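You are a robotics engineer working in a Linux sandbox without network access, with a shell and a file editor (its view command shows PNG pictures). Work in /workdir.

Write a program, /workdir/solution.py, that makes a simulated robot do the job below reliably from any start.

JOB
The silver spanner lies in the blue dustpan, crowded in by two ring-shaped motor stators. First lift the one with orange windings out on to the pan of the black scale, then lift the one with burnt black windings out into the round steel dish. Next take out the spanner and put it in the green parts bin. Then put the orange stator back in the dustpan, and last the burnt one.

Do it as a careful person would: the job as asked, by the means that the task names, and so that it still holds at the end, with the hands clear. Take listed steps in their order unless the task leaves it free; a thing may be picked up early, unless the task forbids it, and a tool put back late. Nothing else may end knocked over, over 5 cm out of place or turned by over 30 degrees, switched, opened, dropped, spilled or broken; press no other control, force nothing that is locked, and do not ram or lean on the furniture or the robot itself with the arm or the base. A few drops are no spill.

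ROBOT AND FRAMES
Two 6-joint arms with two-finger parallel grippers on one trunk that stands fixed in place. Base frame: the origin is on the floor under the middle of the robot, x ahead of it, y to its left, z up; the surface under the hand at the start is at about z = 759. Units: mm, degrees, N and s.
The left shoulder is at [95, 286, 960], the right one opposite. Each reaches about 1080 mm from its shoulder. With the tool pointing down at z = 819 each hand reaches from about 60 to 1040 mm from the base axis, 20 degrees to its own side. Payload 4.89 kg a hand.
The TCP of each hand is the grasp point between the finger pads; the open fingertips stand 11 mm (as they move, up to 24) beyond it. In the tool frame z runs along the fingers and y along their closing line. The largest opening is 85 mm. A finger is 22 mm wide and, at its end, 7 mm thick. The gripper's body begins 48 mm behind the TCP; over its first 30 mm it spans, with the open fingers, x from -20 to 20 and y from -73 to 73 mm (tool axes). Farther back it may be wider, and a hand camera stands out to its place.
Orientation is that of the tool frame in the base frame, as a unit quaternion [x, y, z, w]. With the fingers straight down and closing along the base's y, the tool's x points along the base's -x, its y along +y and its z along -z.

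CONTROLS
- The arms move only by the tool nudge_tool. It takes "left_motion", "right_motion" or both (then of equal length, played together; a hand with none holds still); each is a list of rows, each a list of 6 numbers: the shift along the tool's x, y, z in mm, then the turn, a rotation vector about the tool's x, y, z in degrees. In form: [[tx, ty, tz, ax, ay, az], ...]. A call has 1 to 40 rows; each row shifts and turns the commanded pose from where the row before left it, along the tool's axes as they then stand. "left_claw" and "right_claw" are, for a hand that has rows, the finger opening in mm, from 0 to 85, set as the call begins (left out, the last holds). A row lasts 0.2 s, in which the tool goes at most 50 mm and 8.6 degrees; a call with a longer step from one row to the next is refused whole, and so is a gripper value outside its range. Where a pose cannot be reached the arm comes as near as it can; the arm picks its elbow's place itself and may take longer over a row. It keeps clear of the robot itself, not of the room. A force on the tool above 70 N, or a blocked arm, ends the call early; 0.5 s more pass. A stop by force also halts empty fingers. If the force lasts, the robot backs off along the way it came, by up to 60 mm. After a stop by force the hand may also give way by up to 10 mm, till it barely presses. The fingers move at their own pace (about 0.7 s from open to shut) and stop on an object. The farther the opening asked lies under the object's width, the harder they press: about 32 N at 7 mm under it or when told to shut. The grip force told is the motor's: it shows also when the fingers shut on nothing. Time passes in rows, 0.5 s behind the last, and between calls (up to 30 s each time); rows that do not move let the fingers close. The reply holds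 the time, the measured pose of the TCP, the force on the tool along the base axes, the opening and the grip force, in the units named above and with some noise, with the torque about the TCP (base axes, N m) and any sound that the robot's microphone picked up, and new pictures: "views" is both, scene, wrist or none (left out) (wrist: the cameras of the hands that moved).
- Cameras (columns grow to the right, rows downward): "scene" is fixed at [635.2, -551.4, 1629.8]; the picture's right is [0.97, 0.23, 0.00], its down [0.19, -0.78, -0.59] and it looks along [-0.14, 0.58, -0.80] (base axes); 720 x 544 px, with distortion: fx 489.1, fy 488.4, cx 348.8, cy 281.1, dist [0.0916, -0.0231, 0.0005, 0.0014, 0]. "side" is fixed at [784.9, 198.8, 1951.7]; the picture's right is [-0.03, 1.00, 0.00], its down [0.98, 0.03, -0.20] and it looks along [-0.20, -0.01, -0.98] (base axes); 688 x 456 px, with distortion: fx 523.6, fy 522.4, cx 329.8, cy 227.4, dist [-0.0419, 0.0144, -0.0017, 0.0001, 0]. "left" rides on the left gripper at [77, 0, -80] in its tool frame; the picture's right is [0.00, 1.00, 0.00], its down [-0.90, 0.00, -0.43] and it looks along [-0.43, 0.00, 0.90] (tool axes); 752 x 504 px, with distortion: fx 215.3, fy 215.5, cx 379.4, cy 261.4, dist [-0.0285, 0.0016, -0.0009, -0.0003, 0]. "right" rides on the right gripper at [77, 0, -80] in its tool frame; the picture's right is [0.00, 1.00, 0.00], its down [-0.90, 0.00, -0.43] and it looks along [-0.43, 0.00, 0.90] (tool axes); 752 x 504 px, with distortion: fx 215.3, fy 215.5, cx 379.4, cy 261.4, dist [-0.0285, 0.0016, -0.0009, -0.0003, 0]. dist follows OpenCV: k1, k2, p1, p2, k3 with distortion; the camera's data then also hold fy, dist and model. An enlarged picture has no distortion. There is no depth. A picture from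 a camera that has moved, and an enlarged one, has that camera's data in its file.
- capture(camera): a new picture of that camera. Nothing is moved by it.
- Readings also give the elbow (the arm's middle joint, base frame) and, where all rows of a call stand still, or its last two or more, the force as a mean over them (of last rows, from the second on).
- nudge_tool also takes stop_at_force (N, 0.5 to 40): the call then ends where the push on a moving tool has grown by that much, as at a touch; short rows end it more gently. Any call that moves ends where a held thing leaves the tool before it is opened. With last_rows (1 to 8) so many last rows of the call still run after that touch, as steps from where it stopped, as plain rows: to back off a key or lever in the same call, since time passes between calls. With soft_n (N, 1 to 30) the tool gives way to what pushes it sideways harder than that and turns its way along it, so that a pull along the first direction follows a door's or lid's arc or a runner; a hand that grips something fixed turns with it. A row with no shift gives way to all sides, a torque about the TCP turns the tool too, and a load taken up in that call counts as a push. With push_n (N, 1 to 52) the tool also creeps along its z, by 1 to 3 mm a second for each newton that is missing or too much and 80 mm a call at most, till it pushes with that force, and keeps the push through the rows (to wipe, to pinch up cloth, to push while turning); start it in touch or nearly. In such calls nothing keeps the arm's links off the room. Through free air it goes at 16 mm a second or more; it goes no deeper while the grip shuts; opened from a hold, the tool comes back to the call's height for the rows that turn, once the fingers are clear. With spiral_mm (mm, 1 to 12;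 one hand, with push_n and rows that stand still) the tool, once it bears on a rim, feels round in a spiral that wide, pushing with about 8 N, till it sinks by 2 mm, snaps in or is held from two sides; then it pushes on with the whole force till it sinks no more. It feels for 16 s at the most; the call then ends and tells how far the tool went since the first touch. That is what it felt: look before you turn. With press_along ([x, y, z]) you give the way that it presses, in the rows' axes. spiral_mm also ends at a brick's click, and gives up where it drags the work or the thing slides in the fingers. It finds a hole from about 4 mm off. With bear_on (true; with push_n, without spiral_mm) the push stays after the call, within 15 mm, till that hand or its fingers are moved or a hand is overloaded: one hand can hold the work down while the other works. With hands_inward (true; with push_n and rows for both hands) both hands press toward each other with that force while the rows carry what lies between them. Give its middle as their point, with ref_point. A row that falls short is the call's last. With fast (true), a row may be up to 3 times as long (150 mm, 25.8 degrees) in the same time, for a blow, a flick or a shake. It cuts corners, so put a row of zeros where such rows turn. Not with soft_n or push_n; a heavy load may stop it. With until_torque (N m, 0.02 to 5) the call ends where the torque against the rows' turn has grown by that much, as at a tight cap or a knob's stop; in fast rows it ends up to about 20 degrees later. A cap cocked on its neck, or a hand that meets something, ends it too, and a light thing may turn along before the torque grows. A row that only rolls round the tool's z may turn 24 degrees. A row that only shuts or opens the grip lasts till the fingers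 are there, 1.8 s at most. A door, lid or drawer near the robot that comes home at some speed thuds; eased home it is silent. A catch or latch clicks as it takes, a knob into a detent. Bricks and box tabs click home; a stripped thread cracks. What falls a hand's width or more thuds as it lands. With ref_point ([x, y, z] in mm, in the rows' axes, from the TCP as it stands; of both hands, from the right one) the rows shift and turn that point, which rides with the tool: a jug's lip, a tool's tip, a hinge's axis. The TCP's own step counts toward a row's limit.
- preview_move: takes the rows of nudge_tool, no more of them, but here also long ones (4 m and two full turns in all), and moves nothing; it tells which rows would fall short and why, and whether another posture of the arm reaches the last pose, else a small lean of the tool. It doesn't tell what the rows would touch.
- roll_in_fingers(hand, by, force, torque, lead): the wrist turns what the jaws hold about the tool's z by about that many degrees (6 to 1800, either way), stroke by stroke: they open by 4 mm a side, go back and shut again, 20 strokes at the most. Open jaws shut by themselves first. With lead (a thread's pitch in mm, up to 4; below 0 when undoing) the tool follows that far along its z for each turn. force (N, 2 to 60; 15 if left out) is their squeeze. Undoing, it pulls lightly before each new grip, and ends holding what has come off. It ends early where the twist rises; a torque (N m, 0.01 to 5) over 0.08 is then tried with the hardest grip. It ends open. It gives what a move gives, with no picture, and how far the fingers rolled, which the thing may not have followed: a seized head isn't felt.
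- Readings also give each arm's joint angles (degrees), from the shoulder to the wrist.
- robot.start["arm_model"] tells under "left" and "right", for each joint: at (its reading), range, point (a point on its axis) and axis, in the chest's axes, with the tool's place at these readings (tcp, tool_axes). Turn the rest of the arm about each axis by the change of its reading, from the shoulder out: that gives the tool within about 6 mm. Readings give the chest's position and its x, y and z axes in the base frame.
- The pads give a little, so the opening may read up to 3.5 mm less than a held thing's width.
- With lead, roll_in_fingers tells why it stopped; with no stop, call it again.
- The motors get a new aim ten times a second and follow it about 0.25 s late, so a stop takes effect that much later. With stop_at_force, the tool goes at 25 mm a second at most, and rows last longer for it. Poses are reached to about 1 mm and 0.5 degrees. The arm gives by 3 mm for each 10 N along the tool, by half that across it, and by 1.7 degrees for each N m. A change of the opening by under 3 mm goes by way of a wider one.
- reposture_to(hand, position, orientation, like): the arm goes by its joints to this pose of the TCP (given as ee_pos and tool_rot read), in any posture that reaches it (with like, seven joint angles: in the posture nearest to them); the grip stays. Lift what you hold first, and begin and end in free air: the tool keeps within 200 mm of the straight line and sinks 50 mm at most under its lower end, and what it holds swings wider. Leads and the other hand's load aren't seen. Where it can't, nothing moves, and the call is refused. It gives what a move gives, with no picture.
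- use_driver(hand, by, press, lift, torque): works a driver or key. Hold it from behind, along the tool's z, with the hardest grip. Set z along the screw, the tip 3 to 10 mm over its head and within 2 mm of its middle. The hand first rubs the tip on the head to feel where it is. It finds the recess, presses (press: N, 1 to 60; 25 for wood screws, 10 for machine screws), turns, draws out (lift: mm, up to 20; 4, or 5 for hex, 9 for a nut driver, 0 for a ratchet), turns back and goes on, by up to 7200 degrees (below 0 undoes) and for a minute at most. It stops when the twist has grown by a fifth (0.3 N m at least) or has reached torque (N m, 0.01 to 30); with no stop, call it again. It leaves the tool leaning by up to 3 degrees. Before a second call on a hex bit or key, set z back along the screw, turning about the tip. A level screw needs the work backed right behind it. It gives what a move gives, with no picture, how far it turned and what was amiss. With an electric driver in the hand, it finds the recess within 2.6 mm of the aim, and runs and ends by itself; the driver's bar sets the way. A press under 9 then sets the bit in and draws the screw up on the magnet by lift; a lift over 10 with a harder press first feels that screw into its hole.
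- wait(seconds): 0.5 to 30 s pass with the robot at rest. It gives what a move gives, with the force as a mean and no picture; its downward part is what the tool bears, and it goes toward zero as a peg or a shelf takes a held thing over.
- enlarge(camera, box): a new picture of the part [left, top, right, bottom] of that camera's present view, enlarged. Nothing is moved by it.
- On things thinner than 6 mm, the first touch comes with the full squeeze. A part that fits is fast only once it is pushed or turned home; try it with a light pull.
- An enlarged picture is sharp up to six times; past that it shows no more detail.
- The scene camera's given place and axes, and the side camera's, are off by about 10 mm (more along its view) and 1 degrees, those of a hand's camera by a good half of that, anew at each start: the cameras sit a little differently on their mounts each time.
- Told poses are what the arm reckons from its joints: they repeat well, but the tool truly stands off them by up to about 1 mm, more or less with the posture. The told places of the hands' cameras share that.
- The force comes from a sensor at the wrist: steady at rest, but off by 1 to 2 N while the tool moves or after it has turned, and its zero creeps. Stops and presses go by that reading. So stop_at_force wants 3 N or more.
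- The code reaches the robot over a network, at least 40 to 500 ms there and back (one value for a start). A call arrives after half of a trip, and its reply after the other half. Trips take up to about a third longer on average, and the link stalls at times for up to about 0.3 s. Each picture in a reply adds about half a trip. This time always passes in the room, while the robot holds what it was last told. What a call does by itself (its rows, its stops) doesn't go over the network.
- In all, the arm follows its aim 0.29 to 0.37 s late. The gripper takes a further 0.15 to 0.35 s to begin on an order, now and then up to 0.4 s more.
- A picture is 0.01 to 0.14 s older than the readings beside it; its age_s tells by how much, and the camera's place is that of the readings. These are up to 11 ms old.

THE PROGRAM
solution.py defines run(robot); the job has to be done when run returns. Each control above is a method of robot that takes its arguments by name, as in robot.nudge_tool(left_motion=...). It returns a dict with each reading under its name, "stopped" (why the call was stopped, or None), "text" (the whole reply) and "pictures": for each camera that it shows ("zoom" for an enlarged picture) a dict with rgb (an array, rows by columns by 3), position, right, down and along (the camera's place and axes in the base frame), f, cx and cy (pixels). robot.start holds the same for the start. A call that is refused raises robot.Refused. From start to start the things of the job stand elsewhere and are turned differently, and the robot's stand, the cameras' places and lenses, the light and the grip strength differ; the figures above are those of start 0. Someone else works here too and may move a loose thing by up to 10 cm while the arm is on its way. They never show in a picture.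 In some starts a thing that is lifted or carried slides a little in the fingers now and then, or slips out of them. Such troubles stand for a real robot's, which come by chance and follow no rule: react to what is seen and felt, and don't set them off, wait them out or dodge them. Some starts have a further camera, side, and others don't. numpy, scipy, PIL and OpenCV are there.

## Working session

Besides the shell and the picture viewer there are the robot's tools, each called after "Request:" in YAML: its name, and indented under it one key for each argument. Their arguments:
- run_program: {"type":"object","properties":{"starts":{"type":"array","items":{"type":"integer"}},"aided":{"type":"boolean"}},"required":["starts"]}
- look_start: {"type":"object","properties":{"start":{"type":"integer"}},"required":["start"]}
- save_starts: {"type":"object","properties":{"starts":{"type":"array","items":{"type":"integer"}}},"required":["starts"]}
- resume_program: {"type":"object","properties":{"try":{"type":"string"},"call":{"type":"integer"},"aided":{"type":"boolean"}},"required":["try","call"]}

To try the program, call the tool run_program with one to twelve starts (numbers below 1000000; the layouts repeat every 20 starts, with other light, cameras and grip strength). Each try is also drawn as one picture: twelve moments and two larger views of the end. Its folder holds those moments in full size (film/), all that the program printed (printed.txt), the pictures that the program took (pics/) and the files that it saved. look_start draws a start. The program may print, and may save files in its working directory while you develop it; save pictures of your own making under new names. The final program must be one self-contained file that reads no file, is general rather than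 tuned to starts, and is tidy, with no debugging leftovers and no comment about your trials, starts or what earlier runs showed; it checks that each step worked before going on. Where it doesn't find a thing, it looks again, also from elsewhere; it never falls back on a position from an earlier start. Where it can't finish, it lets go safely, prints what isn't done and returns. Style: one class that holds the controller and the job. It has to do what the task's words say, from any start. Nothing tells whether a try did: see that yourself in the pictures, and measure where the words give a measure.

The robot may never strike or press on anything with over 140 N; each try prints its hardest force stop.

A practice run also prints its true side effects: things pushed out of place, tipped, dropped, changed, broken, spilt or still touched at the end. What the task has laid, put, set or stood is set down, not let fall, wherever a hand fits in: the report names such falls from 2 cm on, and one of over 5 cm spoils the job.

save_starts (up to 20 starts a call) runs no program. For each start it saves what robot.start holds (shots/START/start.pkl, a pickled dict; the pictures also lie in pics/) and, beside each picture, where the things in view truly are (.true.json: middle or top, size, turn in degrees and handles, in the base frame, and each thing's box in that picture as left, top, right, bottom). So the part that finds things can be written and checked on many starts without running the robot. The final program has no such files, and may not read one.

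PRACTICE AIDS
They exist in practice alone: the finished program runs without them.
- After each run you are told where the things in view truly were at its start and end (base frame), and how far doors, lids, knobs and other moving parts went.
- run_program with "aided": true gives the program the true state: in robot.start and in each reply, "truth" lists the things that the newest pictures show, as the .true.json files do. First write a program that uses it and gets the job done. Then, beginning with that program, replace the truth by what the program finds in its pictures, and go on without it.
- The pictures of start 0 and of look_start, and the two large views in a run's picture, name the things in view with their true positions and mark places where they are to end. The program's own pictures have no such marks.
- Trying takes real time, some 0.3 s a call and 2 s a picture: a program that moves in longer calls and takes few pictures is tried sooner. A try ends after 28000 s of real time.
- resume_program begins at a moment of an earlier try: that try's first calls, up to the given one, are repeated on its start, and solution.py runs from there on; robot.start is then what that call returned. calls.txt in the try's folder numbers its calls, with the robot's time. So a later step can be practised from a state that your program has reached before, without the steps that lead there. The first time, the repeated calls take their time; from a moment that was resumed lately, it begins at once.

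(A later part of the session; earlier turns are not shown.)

```bash
cd /workdir && cat src/p2* src/p3*
```

```text
# ---------------------------------------------------------------- the hand

def hand_turned(facing=0.0, lean=0.0):
    """Fingers down, the hand camera looking along the heading `facing`, and the fingers leaning that way."""
    return turn(Z * facing) @ turn(-Y * lean) @ FINGERS_DOWN


def fingertip(opening):
    """How far the fingertips stand beyond the TCP: they swing forward as they close."""
    link = 57.2
    return 24.0 - link + np.sqrt(link ** 2 - (opening / 2 - 6) ** 2)


def hand_solids(opening):
    """The fingers (first eight boxes), the gripper's body, its camera and the wrist, in the tool frame."""
    tip, gap = fingertip(opening), opening / 2
    boxes = []
    for side in (-1, 1):
        boxes += [box((-11, 11), (gap * side, (gap + 7) * side), (tip - 37, tip)),
                  box((-11, 11), (gap * side, (gap + 14) * side), (tip - 40, tip - 6)),
                  box((-19, 19), (gap * 0.8 * side, (gap + 20 + 0.12 * opening) * side), (tip - 62, tip - 38)),
                  box((-19, 19), (0, (62 + 0.12 * opening) * side), (-95, tip - 62))]
    return boxes + [box((-34, 34), (-38, 38), (-200, -92)), box((-55, -30), (-17, 17), (-120, -80)),
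                    box((30, 96), (-15, 15), (-130, -82)), box((-50, 50), (-50, 50), (-302, -200))]


def surface_points(boxes, step=11.0):
    """Points along the edges and across the faces of boxes."""
    points = []
    for b in boxes:
        cells = np.array(list(itertools.product(*(np.linspace(-1, 1, 2 + min(int(2 * h / step), 5)) for h in b.half))))
        points.append(to_world(b, cells[abs(cells).max(1) == 1] * b.half))
    return np.vstack(points)


@functools.cache
def hand_points(opening):
    return surface_points(hand_solids(opening))


# ---------------------------------------------------------------- the things

def line(points, step, radius=0.0):
    """Edge samples (point, tangent, radius) along a polyline; with a radius, both flanks of a tube."""
    points = np.array(points, float)
    along = np.r_[0, np.cumsum(np.linalg.norm(np.diff(points, axis=0), axis=1))]
    count = max(1, round(along[-1] / step))
    at = (np.arange(count) + 0.5) * along[-1] / count
    piece = np.searchsorted(along, at) - 1
    tangents = unit(points[piece + 1] - points[piece])
    samples = points[piece] + tangents * (at - along[piece])[:, None]
    return np.vstack([np.column_stack([samples, tangents, np.full(count, r)]) for r in {radius, -radius}])


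def arc(x, y, z, r, start=0, end=360):
    angles = np.radians(np.linspace(start, end, 61))
    return np.column_stack([x + r * np.cos(angles), y + r * np.sin(angles), np.full(61, z)])


def rectangle(x0, x1, y0, y1, z):
    return [(x0, y0, z), (x1, y0, z), (x1, y1, z), (x0, y1, z), (x0, y0, z)]


def grid(xs, ys, z):
    return np.array([(x, y, z) for x in xs for y in ys], float)


def holder(edges, solids, patches, period, cell, middle, room, seat_turn):
    """A thing that stands on the bench and takes others in. edges: what shows as lines; solids: boxes, the
    floor first; patches: (colour, points); period: the turn after which it looks the same; cell: the grain at
    which to search for it; middle, room: where a thing's middle is in it, and by how much it may be off in x
    and y; seat_turn: a thing may be set in it turned by any multiple of this."""
    stance = Record(edges=np.vstack(edges), patches=patches, rot=np.eye(3), height=0.0, period=period, cell=cell)
    return Record(edges=stance.edges, solids=solids, patches=patches, period=period, stances=[stance], loose=False, rest=0.0,
                  in_view=0.3, face_on=0.0, good=0.62, middle=np.array(middle, float), room=np.array(room, float), seat_turn=seat_turn)


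def part(edges, solids, patches, stances, **traits):
    """A thing to be carried. stances: ways it may lie, the flat one first, as (rotation, height over the bench,
    period). Its traits are in_view: the share of its edges that a good view shows; face_on: the least cosine
    between its z and a line of sight; good: the quality of fit beyond which no better is sought; tilt_axes:
    about which it may lie askew; rest: the height of its origin over what it lies flat on; grasps."""
    edges, grown = np.vstack(edges), [enlarged(b, 2) for b in solids]

    def from_above(rot, height, period):
        def upper(points):
            return ~hidden_by(grown, rot[2] * 1000, points, skin=8)
        shown = edges[upper(edges[:, :3])]
        return Record(edges=np.column_stack([shown[:, :3] @ rot.T, shown[:, 3:6] @ rot.T, shown[:, 6]]),
                      patches=[(colour, points[upper(points)] @ rot.T) for colour, points in patches],
                      rot=rot, height=height, period=period, cell=2.0)

    return Record(edges=edges, solids=solids, patches=patches, period=stances[0][2], loose=True,
                  stances=[from_above(*stance) for stance in stances], **traits)


def grasp_at(tool, opening, width, cost):
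    """The tool's pose in a thing's frame, the opening on the way in and out, and the width that is gripped."""
    return Record(opening=opening, width=width, cost=cost, **vars(tool))


def scale_shape():
    """x points away from the display."""
    outline = np.vstack([arc(88 * sx, 63 * sy, 18, 22, a, a + 90)
                         for sx, sy, a in ((1, 1, 0), (-1, 1, 90), (-1, -1, 180), (1, -1, 270))])
    return holder([line(np.vstack([outline, outline[:1]]), 7), line(rectangle(-98, -73, -30, 30, 18), 4)],
                  [box((-110, 110), (-85, 85), (0, 18))], [("dark", grid(range(-55, 100, 25), range(-70, 71, 28), 18))],
                  period=360, cell=4.0, middle=(18, 0, 18), room=(28, 28), seat_turn=90)


def dustpan_shape():
    """y points along the handle; the origin is the middle of the floor."""
    edges = [line([(-122, 83, 48), (122, 83, 48)], 7), line([(-120, -133, 1), (120, -133, 1)], 7),
             line([(-120, -89, 3), (120, -89, 3)], 7), line([(0, 95, 42), (0, 200, 52)], 7, 11.5)]
    solids = [box((-122, 122), (-133, 83), (0, 3)), box((-123, 123), (74, 84), (0, 48)),
              box((-13, 13), (84, 150), (0, 60)), box((-13, 13), (150, 210), (0, 64))]
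    for side in (-1, 1):
        edges.append(line([(122 * side, 83, 48), (122 * side, 31, 48), (121 * side, -125, 4)], 7))
        solids += [box((119 * side, 123 * side), (y0, y1), (0, top))
                   for y0, y1, top in ((0, 83, 48), (-45, 0, 37), (-90, -45, 24), (-125, -90, 12))]
    blue = np.vstack([grid(range(-100, 101, 40), (-70, -50, 55), 3), grid((0,), range(100, 200, 10), 48)])
    return holder(edges, solids, [("blue", blue), ("dark", grid(range(-100, 101, 20), (-110,), 1))],
                  period=360, cell=5.0, middle=(0, 0, 3), room=(85, 46), seat_turn=90)


def dish_shape():
    solids = [box((-45, 45), (-45, 45), (0, 13.5))]
    for spoke in (turn(Z * angle) for angle in range(0, 360, 20)):
        solids += [box((68, 75), (-13, 13), (28, 42), spoke), box((62, 72), (-12, 12), (0, 28), spoke)]
    return holder([line(arc(0, 0, 41, 73.7), 5), line(arc(0, 0, 14, 62), 7)], solids, [],
                  period=0, cell=3.0, middle=(0, 0, 13.5), room=(28, 28), seat_turn=15)


def bin_shape():
    """x points to the low, open end."""
    edges = [line([(115, -74, 124), (-116, -74, 124), (-116, 74, 124), (115, 74, 124)], 8),
             line(rectangle(-113, 113, -69, 69, 2), 10), line([(118, -70, 62), (118, 70, 62)], 10)]
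    solids = [box((-113, 113), (-69, 69), (0, 3)), box((-117, -110), (-75, 75), (0, 125)), box((111, 119), (-72, 72), (0, 62))]
    for side in (-1, 1):
        edges += [line([(113 * end, 69 * side, 0), (116 * end, 74 * side, 124)], 10) for end in (-1, 1)]
        solids += [box((-117, 117), (68 * side, 73 * side), (0, 70)), box((-117, 117), (71 * side, 75 * side), (70, 125))]
    return holder(edges, solids, [("green", grid(range(-90, 91, 36), (-45, 0, 45), 58))],
                  period=360, cell=5.0, middle=(0, 0, 3), room=(95, 64), seat_turn=180)


def stator_shape():
    """A square stack with a ring of windings on either face; z runs through the bore."""
    edges, solids = [line(arc(0, 0, z, 27.3), 5, 4.4) for z in (19, -19)], []
    for quarter in (turn(Z * angle) for angle in (0, 90, 180, 270)):
        for z in (7, -7):
            edges += [line(np.vstack([(36.5, -24, z), arc(0, 0, z, 43.8, 33.6, 56.4)]) @ quarter.T, 2.5),
                      line(arc(27.8, 27.8, z, 2.2) @ quarter.T, 2)]
        solids += [box((22, 36.5), (-27, 27), (-7, 7), quarter), box((22, 43), (-9, 9), (-7, 7), quarter @ turn(Z * 45))]
    solids += [box((23, 31), (-12, 12), (-23, 23), turn(Z * angle)) for angle in range(0, 360, 45)]
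    windings = np.vstack([arc(0, 0, z, radius)[1::2] for z in (20, -20) for radius in (25.5, 27.3, 29)])
    stances = [(np.eye(3), 30, 90), (np.eye(3), 65, 90), (turn(X * 73), 40, 360), (turn(X * 90), 40, 180)]
    stances += [(turn(X * tilt) @ turn(Z * spin), 45, 360) for tilt in (22, 45) for spin in (0, 45)]
    grasps = []
    for face, facing in itertools.product((pose(0 * X), pose(0 * X, turn(X * 180))), (0, 90, 180, 270)):
        for rise, lean in itertools.product((0, 4, 8), (0, 10, -10, 20, -20, 35, -35, 45, -45, 55, -55)):
            grasps.append(grasp_at(compose(face, pose(Z * rise, hand_turned(facing, lean))), 85, 73, rise + 0.05 * abs(lean)))
        for side in (-1, 1):
            rot = hand_turned(facing)     # one finger in the bore, the other on a flat of the stack
            grasps.append(grasp_at(compose(face, pose(Z * 14 + rot[:, 1] * 28.4 * side, rot)), 30, 16.3, 20))
    return part(edges, solids, [("warm", windings)], stances, in_view=0.45, face_on=0.0, good=0.58, tilt_axes=[X, Y],
                rest=23.4, grasps=grasps)


def spanner_shape():
    """x points from the jaw to the ring."""
    edges = [line(arc(76, 0, 4.3, 10.3), 2.5), line(arc(76, 0, 4.3, 6.8), 2.5), line(arc(-73, 0, 3, 14.7, -125, 125), 2.5)]
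    for side in (-1, 1):
        edges.append(line([(x, half * side, 1) for x, half in ((-60, 8.8), (-45, 7.2), (-9, 6.5), (48, 5.6), (64, 6.2))], 5))
    solids = [box((-60, 66), (-7, 7), (-2, 2)), box((-87, -60), (-14, 14), (-3, 3)), box((66, 87), (-10, 10), (-4, 4))]
    stances = [(turn(Y * tilt), height, 360) for tilt, height in
               ((0, 12), (0, 45), (0, 70), (15, 28), (-15, 28), (20, 55), (-20, 55), (40, 65), (-40, 65))]
    rest, opening, grasps = 5.3, 27, []
    for facing, lean, along in itertools.product((0, 180), (0, 12, -12, 24, -24, 40, -40), (0, -12, 12, -25, 25, -45, 45)):
        rot = hand_turned(facing, lean)   # the fingertips' lowest corners stand on what the spanner lies on
        tool = pose(X * (along - 3) + Z * (11 * abs(rot[2, 0]) - rest) - rot[:, 2] * fingertip(opening), rot)
        grasps.append(grasp_at(tool, opening, 13.6, 0.3 * abs(along) + 0.3 * max(0, abs(lean) - 24)))
    return part(edges, solids, [], stances, in_view=0.7, face_on=0.5, good=0.66, tilt_axes=[Y], rest=rest, grasps=grasps)


SHAPES = {"scale": scale_shape(), "dustpan": dustpan_shape(), "dish": dish_shape(), "bin": bin_shape(),
          "orange stator": stator_shape(), "burnt stator": stator_shape(), "spanner": spanner_shape()}

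# ---------------------------------------------------------------- vision

def make_view(picture, mount=np.zeros(6), cover=()):
    """A picture with its camera. mount: how the camera sits off its told place; cover: boxes that ride with it."""
    told = pose(picture["position"], Rotation.from_matrix(
        np.column_stack([picture["right"], picture["down"], picture["along"]])).as_matrix())
    view = compose(told, pose(mount[:3], turn(mount[3:])))
    view.told, view.rgb = told, np.ascontiguousarray(picture["rgb"])
    view.focus = np.array([picture["f"], picture.get("fy", picture["f"])])
    view.centre = np.array([picture["cx"], picture["cy"]])
    view.lens = np.array(picture.get("dist", np.zeros(5)), float)
    view.clear = np.zeros(view.rgb.shape[:2], np.uint8)
    view.clear[2:-2, 2:-2] = 1
    for b in cover:
        points = surface_points([enlarged(b, 2)], 30)
        points = points[to_local(view, points)[:, 2] > 15]
        if len(points) > 2:
            cv2.fillConvexPoly(view.clear, cv2.convexHull(project(view, points).astype(np.int32)), 0)
    view.gain = 215 / max(np.percentile(view.rgb[::4, ::4].max(2)[view.clear[::4, ::4] > 0], 92), 90)
    view.edges = edge_field(view.rgb, view.gain)
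    view.grain = max(0.7, 3 * np.sqrt(np.percentile(np.linalg.norm(view.edges[::4, ::4], axis=2), 30)))
    return view


def project(view, points):
    local = to_local(view, points)
    depth = np.maximum(local[..., 2], 1.0)
    x, y = local[..., 0] / depth, local[..., 1] / depth
    k1, k2, p1, p2, k3 = view.lens[:5]
    r2 = np.minimum(x * x + y * y, 6.0)
    radial = 1 + r2 * (k1 + r2 * (k2 + r2 * k3))
    bent = np.stack([x * radial + 2 * p1 * x * y + p2 * (r2 + 2 * x * x),
                     y * radial + 2 * p2 * x * y + p1 * (r2 + 2 * y * y)], -1)
    return np.clip(bent * view.focus + view.centre, -5000, 5000).astype(np.float32)


def sample(image, pixels, method=cv2.INTER_LINEAR):
    """The image's values at a list or a table of pixels; zero outside it."""
    table = pixels.reshape(len(pixels), -1, 2)
    return cv2.remap(image, table, None, method).reshape(pixels.shape[:-1] + image.shape[2:])


def edge_field(rgb, gain):
    """Per pixel, the squared colour gradient as a vector at twice its angle, so that its sign drops out."""
    lab = cv2.GaussianBlur(cv2.cvtColor(np.clip(rgb * np.float32(gain / 255), 0, 1), cv2.COLOR_RGB2Lab), (0, 0), 0.8)
    dx, dy = (cv2.Sobel(lab, cv2.CV_32F, i, 1 - i, scale=1 / 8) for i in (1, 0))
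    return np.dstack([(dx * dx - dy * dy).sum(2), 2 * (dx * dy).sum(2)])


def colour_mask(colour, rgb, gain):
    r, g, b = np.moveaxis(rgb * np.float32(gain), -1, 0)
    if colour == "dark":
        return (np.maximum(r, b) < 105) & (b - r < 35) & (g - r < 20)
    if colour == "blue":
        return b - r > 0.25 * (b + 15)
    if colour == "green":
        return g - np.maximum(r, b) > 0.13 * (g + 15)
    if colour == "warm":
        return (r - b > 0.2 * (r + 12)) & (r > 0.92 * g)
    return (r - g > 30) & (r - g > g - b)     # copper


def level_map(view, area, z, cell):
    """The picture laid on the level z, rows along x and columns along y, and where it shows that level."""
    xs, ys = np.meshgrid(np.arange(area[0], area[1], cell), np.arange(area[2], area[3], cell), indexing="ij")
    pixels = project(view, np.dstack([xs, ys, np.full(xs.shape, z)]))
    stride = np.median(np.linalg.norm(np.diff(pixels[::8], axis=1), axis=2))
    image = cv2.GaussianBlur(view.rgb, (0, 0), min(0.4 * stride, 5)) if stride > 1.5 else view.rgb
    return sample(image, pixels), sample(view.clear, pixels, cv2.INTER_NEAREST)


def search(stance, view, area, count):
    """The likeliest poses of a thing in a stance within the area, from one view."""
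    cell, z = stance.cell, BENCH + stance.height
    radius = np.linalg.norm(stance.edges[:, :2], axis=1).max() + cell * 3
    pad = int(radius / cell)
    wide = (area[0] - pad * cell, area[1] + pad * cell, area[2] - pad * cell, area[3] + pad * cell)
    edges = stance.edges[abs(stance.edges[:, 5]) < 0.5]
    points = edges[:, :3] + np.cross(edges[:, 3:6], Z) * edges[:, 6:]
    normals = np.exp(-2j * np.arctan2(edges[:, 3], -edges[:, 4])) / len(edges)
    band = max(8.0, 4 * cell)
    layers = []
    for key in np.unique(np.round(points[:, 2] / band)):
        chosen = np.round(points[:, 2] / band) == key
        layers.append((None, points[chosen], normals[chosen]))
    layers += [(colour, spots, np.full(len(spots), 0.35 / len(spots) / len(stance.patches))) for colour, spots in stance.patches]
    spectra = []
    for colour, spots, _ in layers:
        rgb, clear = level_map(view, wide, z + spots[:, 2].mean(), cell)
        if colour:
            evidence = colour_mask(colour, rgb, view.gain)
        else:
            field = edge_field(rgb, view.gain)
            power = np.linalg.norm(field, axis=2)
            evidence = (-field[..., 0] + 1j * field[..., 1]) / (0.5 * power + 0.7 * cv2.GaussianBlur(power, (0, 0), 2.5) + 2)
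        rows, columns = evidence.shape
        size = (fft.next_fast_len(rows), fft.next_fast_len(columns))
        spectra.append(fft.fft2((evidence * cv2.erode(clear, np.ones((5, 5), np.uint8))).astype(np.complex64), size))
    best, best_yaw = np.full(size, -np.inf), np.zeros(size)
    for yaw in np.linspace(0, stance.period, max(1, int(np.radians(stance.period) * radius / cell / 2.2)), endpoint=False):
        total = 0
        for (colour, spots, weights), spectrum in zip(layers, spectra):
            cells = np.round(spots @ turn(Z * yaw).T / cell).astype(int)
            kernel = np.zeros(size, np.complex64)
            np.add.at(kernel, (-cells[:, 0], -cells[:, 1]), weights * (1 if colour else np.exp(-2j * np.radians(yaw))))
            total = total + spectrum * fft.fft2(kernel)
        score = fft.ifft2(total).real
        best_yaw[score > best] = yaw
        best = np.maximum(best, score)
    best, best_yaw = best[pad:rows - pad, pad:columns - pad], best_yaw[pad:rows - pad, pad:columns - pad]
    peaks = np.argwhere(best == ndimage.maximum_filter(best, 5))
    peaks = peaks[np.argsort(-best[tuple(peaks.T)])[:count]]
    return [pose([area[0] + i * cell, area[2] + j * cell, z], turn(Z * best_yaw[i, j]) @ stance.rot) for i, j in peaks]


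def match_edges(view, points, tangents, radii, reach):
    """For each edge sample: its normal across the line of sight, how far along it the picture has a like edge
    (within about the reach), and how plain that edge is, from 0 to 1."""
    normals = unit(np.cross(tangents, points - view.pos))
    points = points + normals * radii[:, None]
    pixel = np.linalg.norm(points - view.pos, axis=1).mean() / view.focus[0]
    reach = max(reach, 0.8 * pixel)
    steps = np.linspace(-2 * reach, 2 * reach, 2 * int(np.clip(3 * reach / pixel, 6, 40)) + 1)
    run = project(view, points + tangents) - project(view, points)
    across = 2 * np.arctan2(run[:, 0], -run[:, 1])
    field = sample(view.edges, project(view, points[:, None] + steps[:, None] * normals[:, None]))
    along = field[..., 0] * np.cos(across)[:, None] + field[..., 1] * np.sin(across)[:, None]
    strength = np.sqrt(np.maximum(along, 0))
    before, here, after = strength[:, :-2], strength[:, 1:-1], strength[:, 2:]
    aligned = (along > 0.75 * np.linalg.norm(field, axis=2))[:, 1:-1]
    plain = ((here > before) & (here >= after) & aligned) * here ** 2 / (here ** 2 + view.grain ** 2)
    plain = plain * np.exp(-0.5 * (steps[1:-1] / reach) ** 2)
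    pick = (np.arange(len(points)), (plain * here ** 0.25).argmax(1))
    bend = np.minimum(before[pick] - 2 * here[pick] + after[pick], -1e-6)
    offsets = steps[1:-1][pick[1]] + np.clip((before[pick] - after[pick]) / (2 * bend), -0.5, 0.5) * (steps[1] - steps[0])
    return normals, offsets, plain[pick]


def visible_edges(model, frame, view, others):
    points = to_world(frame, model.edges[:, :3])
    shown = sample(view.clear, project(view, points), cv2.INTER_NEAREST) > 0
    shown &= abs(unit(view.pos - frame.pos) @ frame.rot[:, 2]) >= model.face_on
    flanks = points + unit(np.cross(model.edges[:, 3:6] @ frame.rot.T, points - view.pos)) * model.edges[:, 6:] * 1.4
    return model.edges[shown & ~hidden_by(placed(frame, model.solids) + list(others), view.pos, flanks)]


def fit(model, frame, views, others, reach, askew=False):
    """Draw a model on to the edges in the views; its height and tilt stay unless it may lie askew. The result
    has a quality: how well the pictures bear out its visible edges, and less if most edges are hidden."""
    frame = pose(frame.pos, frame.rot)
    lever = np.linalg.norm(model.edges[:, :3], axis=1).mean()
    reaches = [r for r in (10, 6, 6, 4, 4, 2.5, 2.5, 1.6, 1.2, 1.0, 1.0) if r <= reach]
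    for index, reach in enumerate(reaches):
        if index % 3 == 0:
            shown = [(view, visible_edges(model, frame, view, others)) for view in views]
            shown = [(view, edges) for view, edges in shown if len(edges) > 5]
        if not shown:
            return Record(quality=0.0, **vars(frame))
        shifts = np.array([X, Y, Z] if askew else [X, Y])
        turns = np.array([Z * (model.period > 0)] + [frame.rot @ axis for axis in (model.tilt_axes if askew else [])]) / lever
        rows, offsets, plain = [], [], []
        for view, edges in shown:
            points = to_world(frame, edges[:, :3])
            normals, offset, weight = match_edges(view, points, edges[:, 3:6] @ frame.rot.T, edges[:, 6], reach)
            rows.append(np.hstack([normals @ shifts.T, np.cross(points - frame.pos, normals) @ turns.T]))
            offsets.append(offset)
            plain.append(weight)
        rows, offsets, plain = np.vstack(rows), np.concatenate(offsets), np.concatenate(plain)
        weights = plain
        for _ in range(3):
            step = np.linalg.solve(rows.T @ (rows * weights[:, None]) + 0.1 * np.eye(rows.shape[1]), rows.T @ (offsets * weights))
            weights = plain / (1 + ((offsets - rows @ step) / (0.5 * reach)) ** 2)
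        frame = pose(frame.pos + step[:len(shifts)] @ shifts, turn(np.degrees(step[len(shifts):] @ turns)) @ frame.rot)
    share = max(len(edges) for _, edges in shown) / len(model.edges)
    return Record(quality=float(plain.mean()) * min(1.0, share / model.in_view), **vars(frame))


def best_of(fits):
    return max(fits, key=lambda found: found.quality)


def colour_share(colour, points, views, others=()):
    """The share of the visible points that have this colour."""
    hits = []
    for view in views:
        pixels = project(view, points)
        shown = (sample(view.clear, pixels, cv2.INTER_NEAREST) > 0) & ~hidden_by(others, view.pos, points)
        hits += list(colour_mask(colour, sample(view.rgb, pixels), view.gain)[shown])
    return float(np.mean(hits)) if hits else 0.0
```

```bash
cd /workdir && cat src/p4*; sed -n 1,330p src/p5*
```

```text
def match_patches(first, second, window):
    """Cells of two grey maps (each with its mask) that show the same detail: rows of (i, j, i, j)."""
    half, pairs = 8, []
    mask = first[1] & second[1]
    spots = cv2.goodFeaturesToTrack(first[0], 250, 0.01, 6, mask=mask, blockSize=7)
    for j, i in [] if spots is None else spots[:, 0].astype(int):
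        span = half + window
        if min(i, j, mask.shape[0] - 1 - i, mask.shape[1] - 1 - j) < span:
            continue
        likeness = cv2.matchTemplate(second[0][i - span:i + span + 1, j - span:j + span + 1],
                                     first[0][i - half:i + half + 1, j - half:j + half + 1], cv2.TM_CCOEFF_NORMED)
        a, b = np.unravel_index(likeness.argmax(), likeness.shape)
        if likeness[a, b] < 0.8 or min(a, b) == 0 or max(a, b) == 2 * window:
            continue
        top = likeness[a - 1:a + 2, b - 1:b + 2]
        twist = (top[2, 2] + top[0, 0] - top[2, 0] - top[0, 2]) / 4
        bend = np.array([[top[2, 1] + top[0, 1] - 2 * top[1, 1], twist], [twist, top[1, 2] + top[1, 0] - 2 * top[1, 1]]])
        if np.linalg.eigvalsh(bend)[1] < -0.01:
            fine = np.linalg.solve(bend, [(top[2, 1] - top[0, 1]) / 2, (top[1, 2] - top[1, 0]) / 2])
            pairs.append((i, j, i + a - window - fine[0], j + b - window - fine[1]))
    return np.array(pairs).reshape(-1, 4)


def remounted(view, mount):
    return Record(**{**vars(view), **vars(compose(view.told, pose(mount[:3], turn(mount[3:]))))})


def calibrate(views, area):
    """How a hand's camera sits off its told place, and how many details bear that out: with the right
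    answer, the lines of sight to one detail from two poses of the hand meet."""
    z, cell, mount = BENCH + 20, 1.5, np.zeros(6)

    def sight_lines(view, cells):
        return to_local(view, np.column_stack([area[0] + cells[:, 0] * cell, area[2] + cells[:, 1] * cell, np.full(len(cells), z)]))

    def gaps(trial):
        eyes = [remounted(view, trial) for view in views]
        return np.concatenate([unit(np.cross(first @ eyes[a].rot.T, second @ eyes[b].rot.T)) @ (eyes[b].pos - eyes[a].pos)
                               for a, b, first, second in pairs])

    for window, tolerances in ((22, (4, 1.5)), (14, (1.5, 0.6))):
        views = [remounted(view, mount) for view in views]
        maps = [(cv2.GaussianBlur(cv2.cvtColor(rgb, cv2.COLOR_RGB2GRAY).astype(np.float32), (0, 0), 0.8),
                 cv2.erode(clear, np.ones((17, 17), np.uint8))) for rgb, clear in (level_map(view, area, z, cell) for view in views)]
        pairs = []
        for a, b in itertools.combinations(range(len(views)), 2):
            cells = match_patches(maps[a], maps[b], window)
            pairs.append((a, b, sight_lines(views[a], cells[:, :2]), sight_lines(views[b], cells[:, 2:])))
        for tolerance in tolerances:
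            mount = least_squares(lambda trial: np.r_[gaps(trial), trial / [20, 20, 20, 2, 2, 2]], mount,
                                  loss="cauchy", f_scale=tolerance).x
    return mount, int((abs(gaps(mount)) < 0.8).sum())


# ---------------------------------------------------------------- paths

def facing_of(tool):
    return wrap(heading(tool.rot[:, 1]) - 90)


def way_out(tool):
    """The steepest direction in which the fingers slide off what is between them."""
    return unit(Z - tool.rot[2, 1] * tool.rot[:, 1])


def at_height(frame, z):
    return pose([frame.pos[0], frame.pos[1], z], frame.rot)


def around(point, reach_x, reach_y=None):
    return (point[0] - reach_x, point[0] + reach_x, point[1] - (reach_y or reach_x), point[1] + (reach_y or reach_x))


def trace(start, goals, step, swing=7.0):
    """Poses from the start through the goals, a step and a swing apart at most. The hand never turns through its back."""
    poses = []
    for goal in goals:
        first, last = facing_of(start), facing_of(goal)
        base = turn(-Z * first) @ start.rot
        tilt = turn_vector(turn(-Z * last) @ goal.rot @ base.T)
        count = int(np.ceil(max(np.linalg.norm(goal.pos - start.pos) / step, (abs(last - first) + np.linalg.norm(tilt)) / swing) - 1e-3))
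        poses += [pose(start.pos + (goal.pos - start.pos) * t, turn(Z * (first + (last - first) * t)) @ turn(tilt * t) @ base)
                  for t in np.arange(1, count + 1) / max(count, 1)]
        start = goal
    return poses


def rows_through(start, poses):
    steps = [relative(before, after) for before, after in zip([start] + poses, poses)]
    return [[float(value) for value in (*step.pos, *turn_vector(step.rot))] for step in steps]


def height_map(boxes, margin, cell=4.0):
    """A function that gives, for points, the height of the tallest box within the margin of each."""
    origin, heights = np.array([200.0, -1000.0]), np.full((int(1000 / cell), int(2200 / cell)), BENCH, np.float32)
    for points in sorted(map(corners, boxes), key=lambda points: points[:, 2].max()):
        cells = np.round((points[:, :2] - origin) / cell).astype(np.int32)
        cv2.fillConvexPoly(heights, cv2.convexHull(cells[:, ::-1].copy()), float(points[:, 2].max()))
    heights = cv2.dilate(heights, cv2.getStructuringElement(cv2.MORPH_ELLIPSE, (2 * round(margin / cell) + 1,) * 2))
    return lambda points: heights[tuple(np.clip(np.round((points[:, :2] - origin) / cell), 0, np.array(heights.shape) - 1).astype(int).T)]


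# ---------------------------------------------------------------- the controller and the job

class SpannerJob:
    STEPS = (("orange stator", "scale"), ("burnt stator", "dish"), ("spanner", "bin"),
             ("orange stator", "dustpan"), ("burnt stator", "dustpan"))
    SIDES = {"right": -1, "left": 1}
    ATTEMPTS = 10
    CRUISE = BENCH + 190      # an empty hand passes over everything at this height
    HOVER = 70                # the last look before a grasp is from this far above it
    SLIDE = 35                # a thing that is hemmed in is drawn out this far
    WRIST = 242               # from the TCP back to the wrist
    EASY_STRETCH = 785        # from the shoulder to the wrist, with the elbow well bent
    FULL_STRETCH = 820
    AMPLE = 10                # more clearance than this is no better
    FAIR = 0.42               # a fit of lower quality is not believed

    def __init__(self, robot):
        self.robot = robot
        self.state = dict(robot.start)
        self.mounts = {hand: np.zeros(6) for hand in self.SIDES}
        self.hand = None            # the hand at work; the other one is parked
        self.load = None            # what it holds: its name, the grasp, its pose in the tool frame, where it was picked
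        self.things = {}            # name: pose as last seen
        self.unsure = set(SHAPES)   # things that want a close look before they are relied on
        self.homes = {}             # where the stators lay in the dustpan's frame
        self.vain = []              # poses of the tool at which a grasp came to nothing
        self.front = self.back = None   # between these x the bench is known to be there and the air above it free

    # ------------------------------------------------------------ moving

    def tool(self):
        return pose(self.state[self.hand + "_ee_pos"], Rotation.from_quat(self.state[self.hand + "_tool_rot"]).as_matrix())

    def width(self):
        return float(np.clip(self.state[self.hand + "_width"], 0, 85))

    def move(self, goals, step=42.0, opening=None, rest=0, **options):
        """Go through the goals, then stand still for `rest` rows. False if the move was stopped on the way."""
        rows = rows_through(self.tool(), trace(self.tool(), goals, step)) + [[0.0] * 6] * rest
        if opening is not None:
            options[self.hand + "_claw"] = float(opening)
        for first in range(0, len(rows), 40):
            self.state.update(self.robot.nudge_tool(**{self.hand + "_motion": rows[first:first + 40]}, **options))
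            if self.state["stopped"]:
                return False
        return True

    def arrived(self, goal):
        return is_near(goal, self.tool(), 10, 3)

    def can_follow(self, goals):
        rows = rows_through(self.tool(), trace(self.tool(), goals, 300, 60))
        return "would fall short" not in self.robot.preview_move(**{self.hand + "_motion": rows})["text"]

    def stretch(self, hand, tool):
        """How far the arm has to stretch for a pose."""
        shoulder = np.add(self.robot.start["chest position"], self.robot.start["arm_model"][hand]["point"][0])
        arm = tool.pos - self.WRIST * tool.rot[:, 2] - shoulder
        return float(np.hypot(np.hypot(arm[0], arm[1]) - 100, arm[2]))

    def nearer_hand(self, points):
        """The hand that reaches all the points more easily; the one at work stays while it is nearly as good."""
        def effort(hand):
            stretch = max(self.stretch(hand, pose([point[0], point[1], self.CRUISE], FINGERS_DOWN)) for point in points)
            return 0 if hand == self.hand and stretch < self.EASY_STRETCH - 60 else stretch
        return min(self.SIDES, key=effort)

    def clear_of_walls(self, points):
        """Walls stand behind the work: the hand may pass the back line only over the dustpan or the bin."""
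        beyond = points[points[:, 0] > self.back]
        for name, extent in (("dustpan", (185, 150)), ("bin", (128, 86))):
            if name in self.things:
                beyond = beyond[(abs(to_local(self.things[name], beyond))[:, :2] > extent).any(1)]
        return not len(beyond)

    def way_to(self, goal):
        """Way points for the empty hand: up, along the front of the bench, and down."""
        start = self.tool()
        first, last = (at_height(end, max(end.pos[2], self.CRUISE)) for end in (start, goal))
        lane = []
        if abs(first.pos[1] - last.pos[1]) > 100 and self.back is not None:
            lane = [shifted(end, X * min(0, self.back - 35 - to_world(end, hand_points(85))[:, 0].max())) for end in (first, last)]
        return [first, *lane, last, goal]

    def go_to(self, goal, opening=None):
        return self.move(self.way_to(goal), opening=opening, rest=2) and self.arrived(goal)

    def park(self):
        self.go_to(pose([400, 560 * self.SIDES[self.hand], self.CRUISE + 130], FINGERS_DOWN), opening=85)

    def use(self, hand):
        if hand != self.hand:
            if self.hand:
                self.park()
            self.hand = hand

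    # ------------------------------------------------------------ seeing

    def solids(self, without=()):
        """The boxes of all things that are not in the hand."""
        return [b for name, frame in self.things.items() if name not in without and not (self.load and self.load.name == name)
                for b in placed(frame, SHAPES[name].solids)]

    def view_of(self, picture):
        cover = hand_solids(self.width())[:8]
        if self.load:
            cover += placed(self.load.frame, SHAPES[self.load.name].solids)
        return make_view(picture, self.mounts[self.hand], placed(self.tool(), cover))

    def wide_view(self):
        return self.view_of(self.robot.capture(camera=self.hand)["pictures"][self.hand])

    def close_view(self, wide, point):
        """An enlarged picture of the surroundings of a point."""
        size = np.array(wide.rgb.shape[1::-1])
        half = np.clip(wide.focus[0] * 115 / np.linalg.norm(point - wide.pos) / size[1], 0.1, 0.3) * size
        middle = np.clip(project(wide, point), half, size - half)
        bounds = [int(value) for value in (*(middle - half), *(middle + half))]
        return self.view_of(self.robot.enlarge(camera=self.hand, box=bounds)["pictures"]["zoom"])

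    def ground(self, point):
        """The height of the floor of whatever stands at a point, or of the bench."""
        floors = [b for name, frame in self.things.items() if not SHAPES[name].loose for b in placed(frame, SHAPES[name].solids[:1])]
        return max([BENCH] + [b.pos[2] + b.half[2] for b in floors if (abs(to_local(b, point)) < b.half)[:2].all()])

    def laid_flat(self, name, frame):
        """The pose of a thing at this place and heading when it lies level on what is beneath."""
        model = SHAPES[name]
        z = self.ground(frame.pos) + model.rest if model.loose else BENCH
        return pose([frame.pos[0], frame.pos[1], z], turn(Z * heading(frame.rot[:, 0])))

    def match(self, name, guess, views, others, reach, askew):
        """Fit a thing from a guess. Lying askew has to fit clearly better than lying flat. A wrong colour,
        or lying below the ground, gives no quality."""
        model = SHAPES[name]
        found = fit(model, guess, views, others, reach, askew)
        if askew:
            found.quality = found.quality - 0.04 if found.pos[2] > self.laid_flat(name, found).pos[2] - 3 else 0.0
        for colour, points in model.patches:
            points, cover = to_world(found, points), others + placed(found, model.solids if model.loose else [])
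            found.quality *= colour_share(colour, points, views, cover) > 0.4
            if name.endswith("stator"):
                found.quality *= (colour_share("copper", points, views, cover) > 0.22) == (name == "orange stator")
        return found

    def flat_guesses(self, name, views, area):
        """Where in the area a thing may be lying flat, each on whatever stands there."""
        for view in views:
            for guess in search(SHAPES[name].stances[0], view, area, count=4):
                sight = guess.pos - view.pos
                yield pose(view.pos + sight * (self.laid_flat(name, guess).pos[2] - view.pos[2]) / sight[2], guess.rot)

    def find(self, name, views, area, in_depth=False):
        """Find a thing in the views: where it was last seen, anywhere in the area, and, in depth, lying askew
        or on top of something. True if it was found; then its pose is brought up to date."""
        model, others = SHAPES[name], self.solids(without=[name])

        def improved(best, guesses, askew=False, reach=6 if model.loose else 10):
            return best_of([best] + [self.match(name, guess, views, others, reach, askew) for guess in guesses])

        last = [self.things[name]] if name in self.things else []
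        guesses = list(self.flat_guesses(name, views, area)) if area else []
        best = improved(Record(quality=0.0), guesses + [self.laid_flat(name, frame) if in_depth else frame for frame in last])
        if in_depth:
            best = improved(best, last + ([best] if best.quality else []), askew=True)
            if best.quality < model.good:
                guesses += [guess for stance in model.stances[1:] for view in views for guess in search(stance, view, area, count=3)]
                best = improved(best, guesses, askew=True)
        if best.quality and model.loose:
            nearby = [shifted(best, 2.5 * way) for way in (X, -X, Y, -Y)]
            best = improved(best, nearby, askew=in_depth, reach=2.5)
            if in_depth:
                best = improved(best, [self.laid_flat(name, frame) for frame in nearby], reach=2.5)
        if best.quality < self.FAIR:
            return False
        self.things[name] = best
        return True

    def shows(self, view, name):
        """Whether a thing ought to show well in a view, if it is still where it was last seen."""
        model = SHAPES[name]
        return len(visible_edges(model, self.things[name], view, self.solids(without=[name]))) > model.in_view * len(model.edges)

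    def refresh(self, views, spot, without=()):
        """Follow the things near a spot that ought to show in the views."""
        for name, frame in list(self.things.items()):
            model = SHAPES[name]
            if name in without or (self.load and self.load.name == name):
                continue
            if np.linalg.norm((frame.pos - spot)[:2]) < (170 if model.loose else 420):
                shown = [view for view in views if self.shows(view, name)]
                if shown and not (self.find(name, shown, None) and self.things[name].quality > model.good
                                  or self.find(name, shown, around(frame.pos, 130))):
                    self.unsure.add(name)

    def vantage(self, spot, facing, aside):
        """A pose above a spot from which the hand camera sees it well, within easy reach and clear of the walls."""
        for lean in (0, 10, 20, 30):
            rot = hand_turned(facing, lean)
            tool = pose(spot + rot[:, 2] * (self.CRUISE - spot[2]) / rot[2, 2] + rot[:, 1] * aside - X * 10, rot)
            while not self.clear_of_walls(to_world(tool, hand_points(85))):
                tool = shifted(tool, -X * 10)
            if self.stretch(self.hand, tool) < self.EASY_STRETCH:
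                return tool
        return None

    def inspect(self, name, spot, facing):
        """Look at a spot from two sides; if a thing seems to lie a little way off, go there and look again.
        True once it is seen from right above, a loose thing in enlarged pictures."""
        for _ in range(3):
            spot = np.array([spot[0], spot[1], BENCH + 25])
            self.use(self.nearer_hand([spot]))
            stations = [tool for tool in (self.vantage(spot, facing, aside) for aside in (-45, 45)) if tool]
            wide, close = [], []
            for station in sorted(stations, key=lambda tool: np.linalg.norm(tool.pos - self.tool().pos)):
                if self.go_to(station, opening=85):
                    wide.append(self.wide_view())
                    if SHAPES[name].loose:
                        close.append(self.close_view(wide[-1], spot))
            self.refresh(wide, spot, without=[name])
            in_depth = len(close) == 2
            seen_close = (bool(close) and self.find(name, close, around(spot, 110), in_depth)
                          and self.things[name].quality > SHAPES[name].good - 0.1)
            if not (seen_close or wide and self.find(name, wide, around(spot, 200, 260), in_depth)):
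                return False
            if np.linalg.norm((self.things[name].pos - spot)[:2]) < 45:
                return seen_close or not close
            spot = self.things[name].pos
        return False

    def locate(self, name):
        """Get a close look at a thing: where it was last seen, and failing that along the bench, from all sides."""
        middle = self.things["dustpan"].pos
        last = self.things[name].pos if name in self.things else middle
        bench = sorted((middle + [-20, y, 0] for y in range(-450, 751, 200)), key=lambda spot: abs(spot[1] - last[1]))
        holders = [frame.pos for other, frame in self.things.items() if SHAPES[name].loose and not SHAPES[other].loose]
        holders.sort(key=lambda spot: np.linalg.norm(spot - last))
        for spot, facing in ([(last, 0), (last, 60), (last, -60)] + [(spot, 0) for spot in holders[:2] + bench]
                             + list(itertools.product(holders, (70, -70)))):
            if self.inspect(name, spot, facing):
                self.unsure.discard(name)
                return True
        print(f"The {name} is nowhere to be seen.")
        return False

    def find_dustpan(self):
        """Get a first idea of where the work is: from the pictures at the start, or else from along the bench."""
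        area = (400, 1000, -550, 550)
        sightings = [self.things.pop("dustpan") for picture in self.robot.start["pictures"].values()
                     if self.find("dustpan", [make_view(picture)], area)]
        if sightings:
            self.things["dustpan"] = best_of(sightings)
        for y in (0, 300, -300):
            if "dustpan" not in self.things:
                self.use("right" if y <= 0 else "left")
                if self.go_to(pose([480, y, self.CRUISE + 150], FINGERS_DOWN)):
                    self.find("dustpan", [self.wide_view()], area)
        return "dustpan" in self.things

    def calibrate_camera(self):
        """Look at the dustpan from all round, to learn how the working hand's camera sits. Gives the views."""
        middle, side = self.things["dustpan"].pos, self.SIDES[self.hand]
        views = []
        for x, y, z, facing, lean in ((-130, 240, 100, 0, 0), (-130, 130, 10, -45, 20), (-50, 60, 10, 0, -12),
                                      (-170, 0, 0, 0, 28), (-130, -70, 10, 40, 15),
                                      (-110, 60, 60, -25, 0), (-90, 150, 0, -70, 10), (-100, 0, 80, 25, 10)):
            if self.go_to(pose([middle[0] + x, middle[1] + y * side, self.CRUISE + z], hand_turned(facing * side, lean))):
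                views.append(self.wide_view())
            if len(views) >= 5:
                self.mounts[self.hand], support = calibrate(views, around(middle + X * 50, 270, 450))
                if support > 120:
                    return [remounted(view, self.mounts[self.hand]) for view in views]
        print(f"The {self.hand} hand's camera could not be calibrated.")
        return []

    def survey(self):
        """Calibrate both hand cameras and find all the things."""
        if not self.find_dustpan():
            print("The dustpan is nowhere to be seen.")
            return False
```

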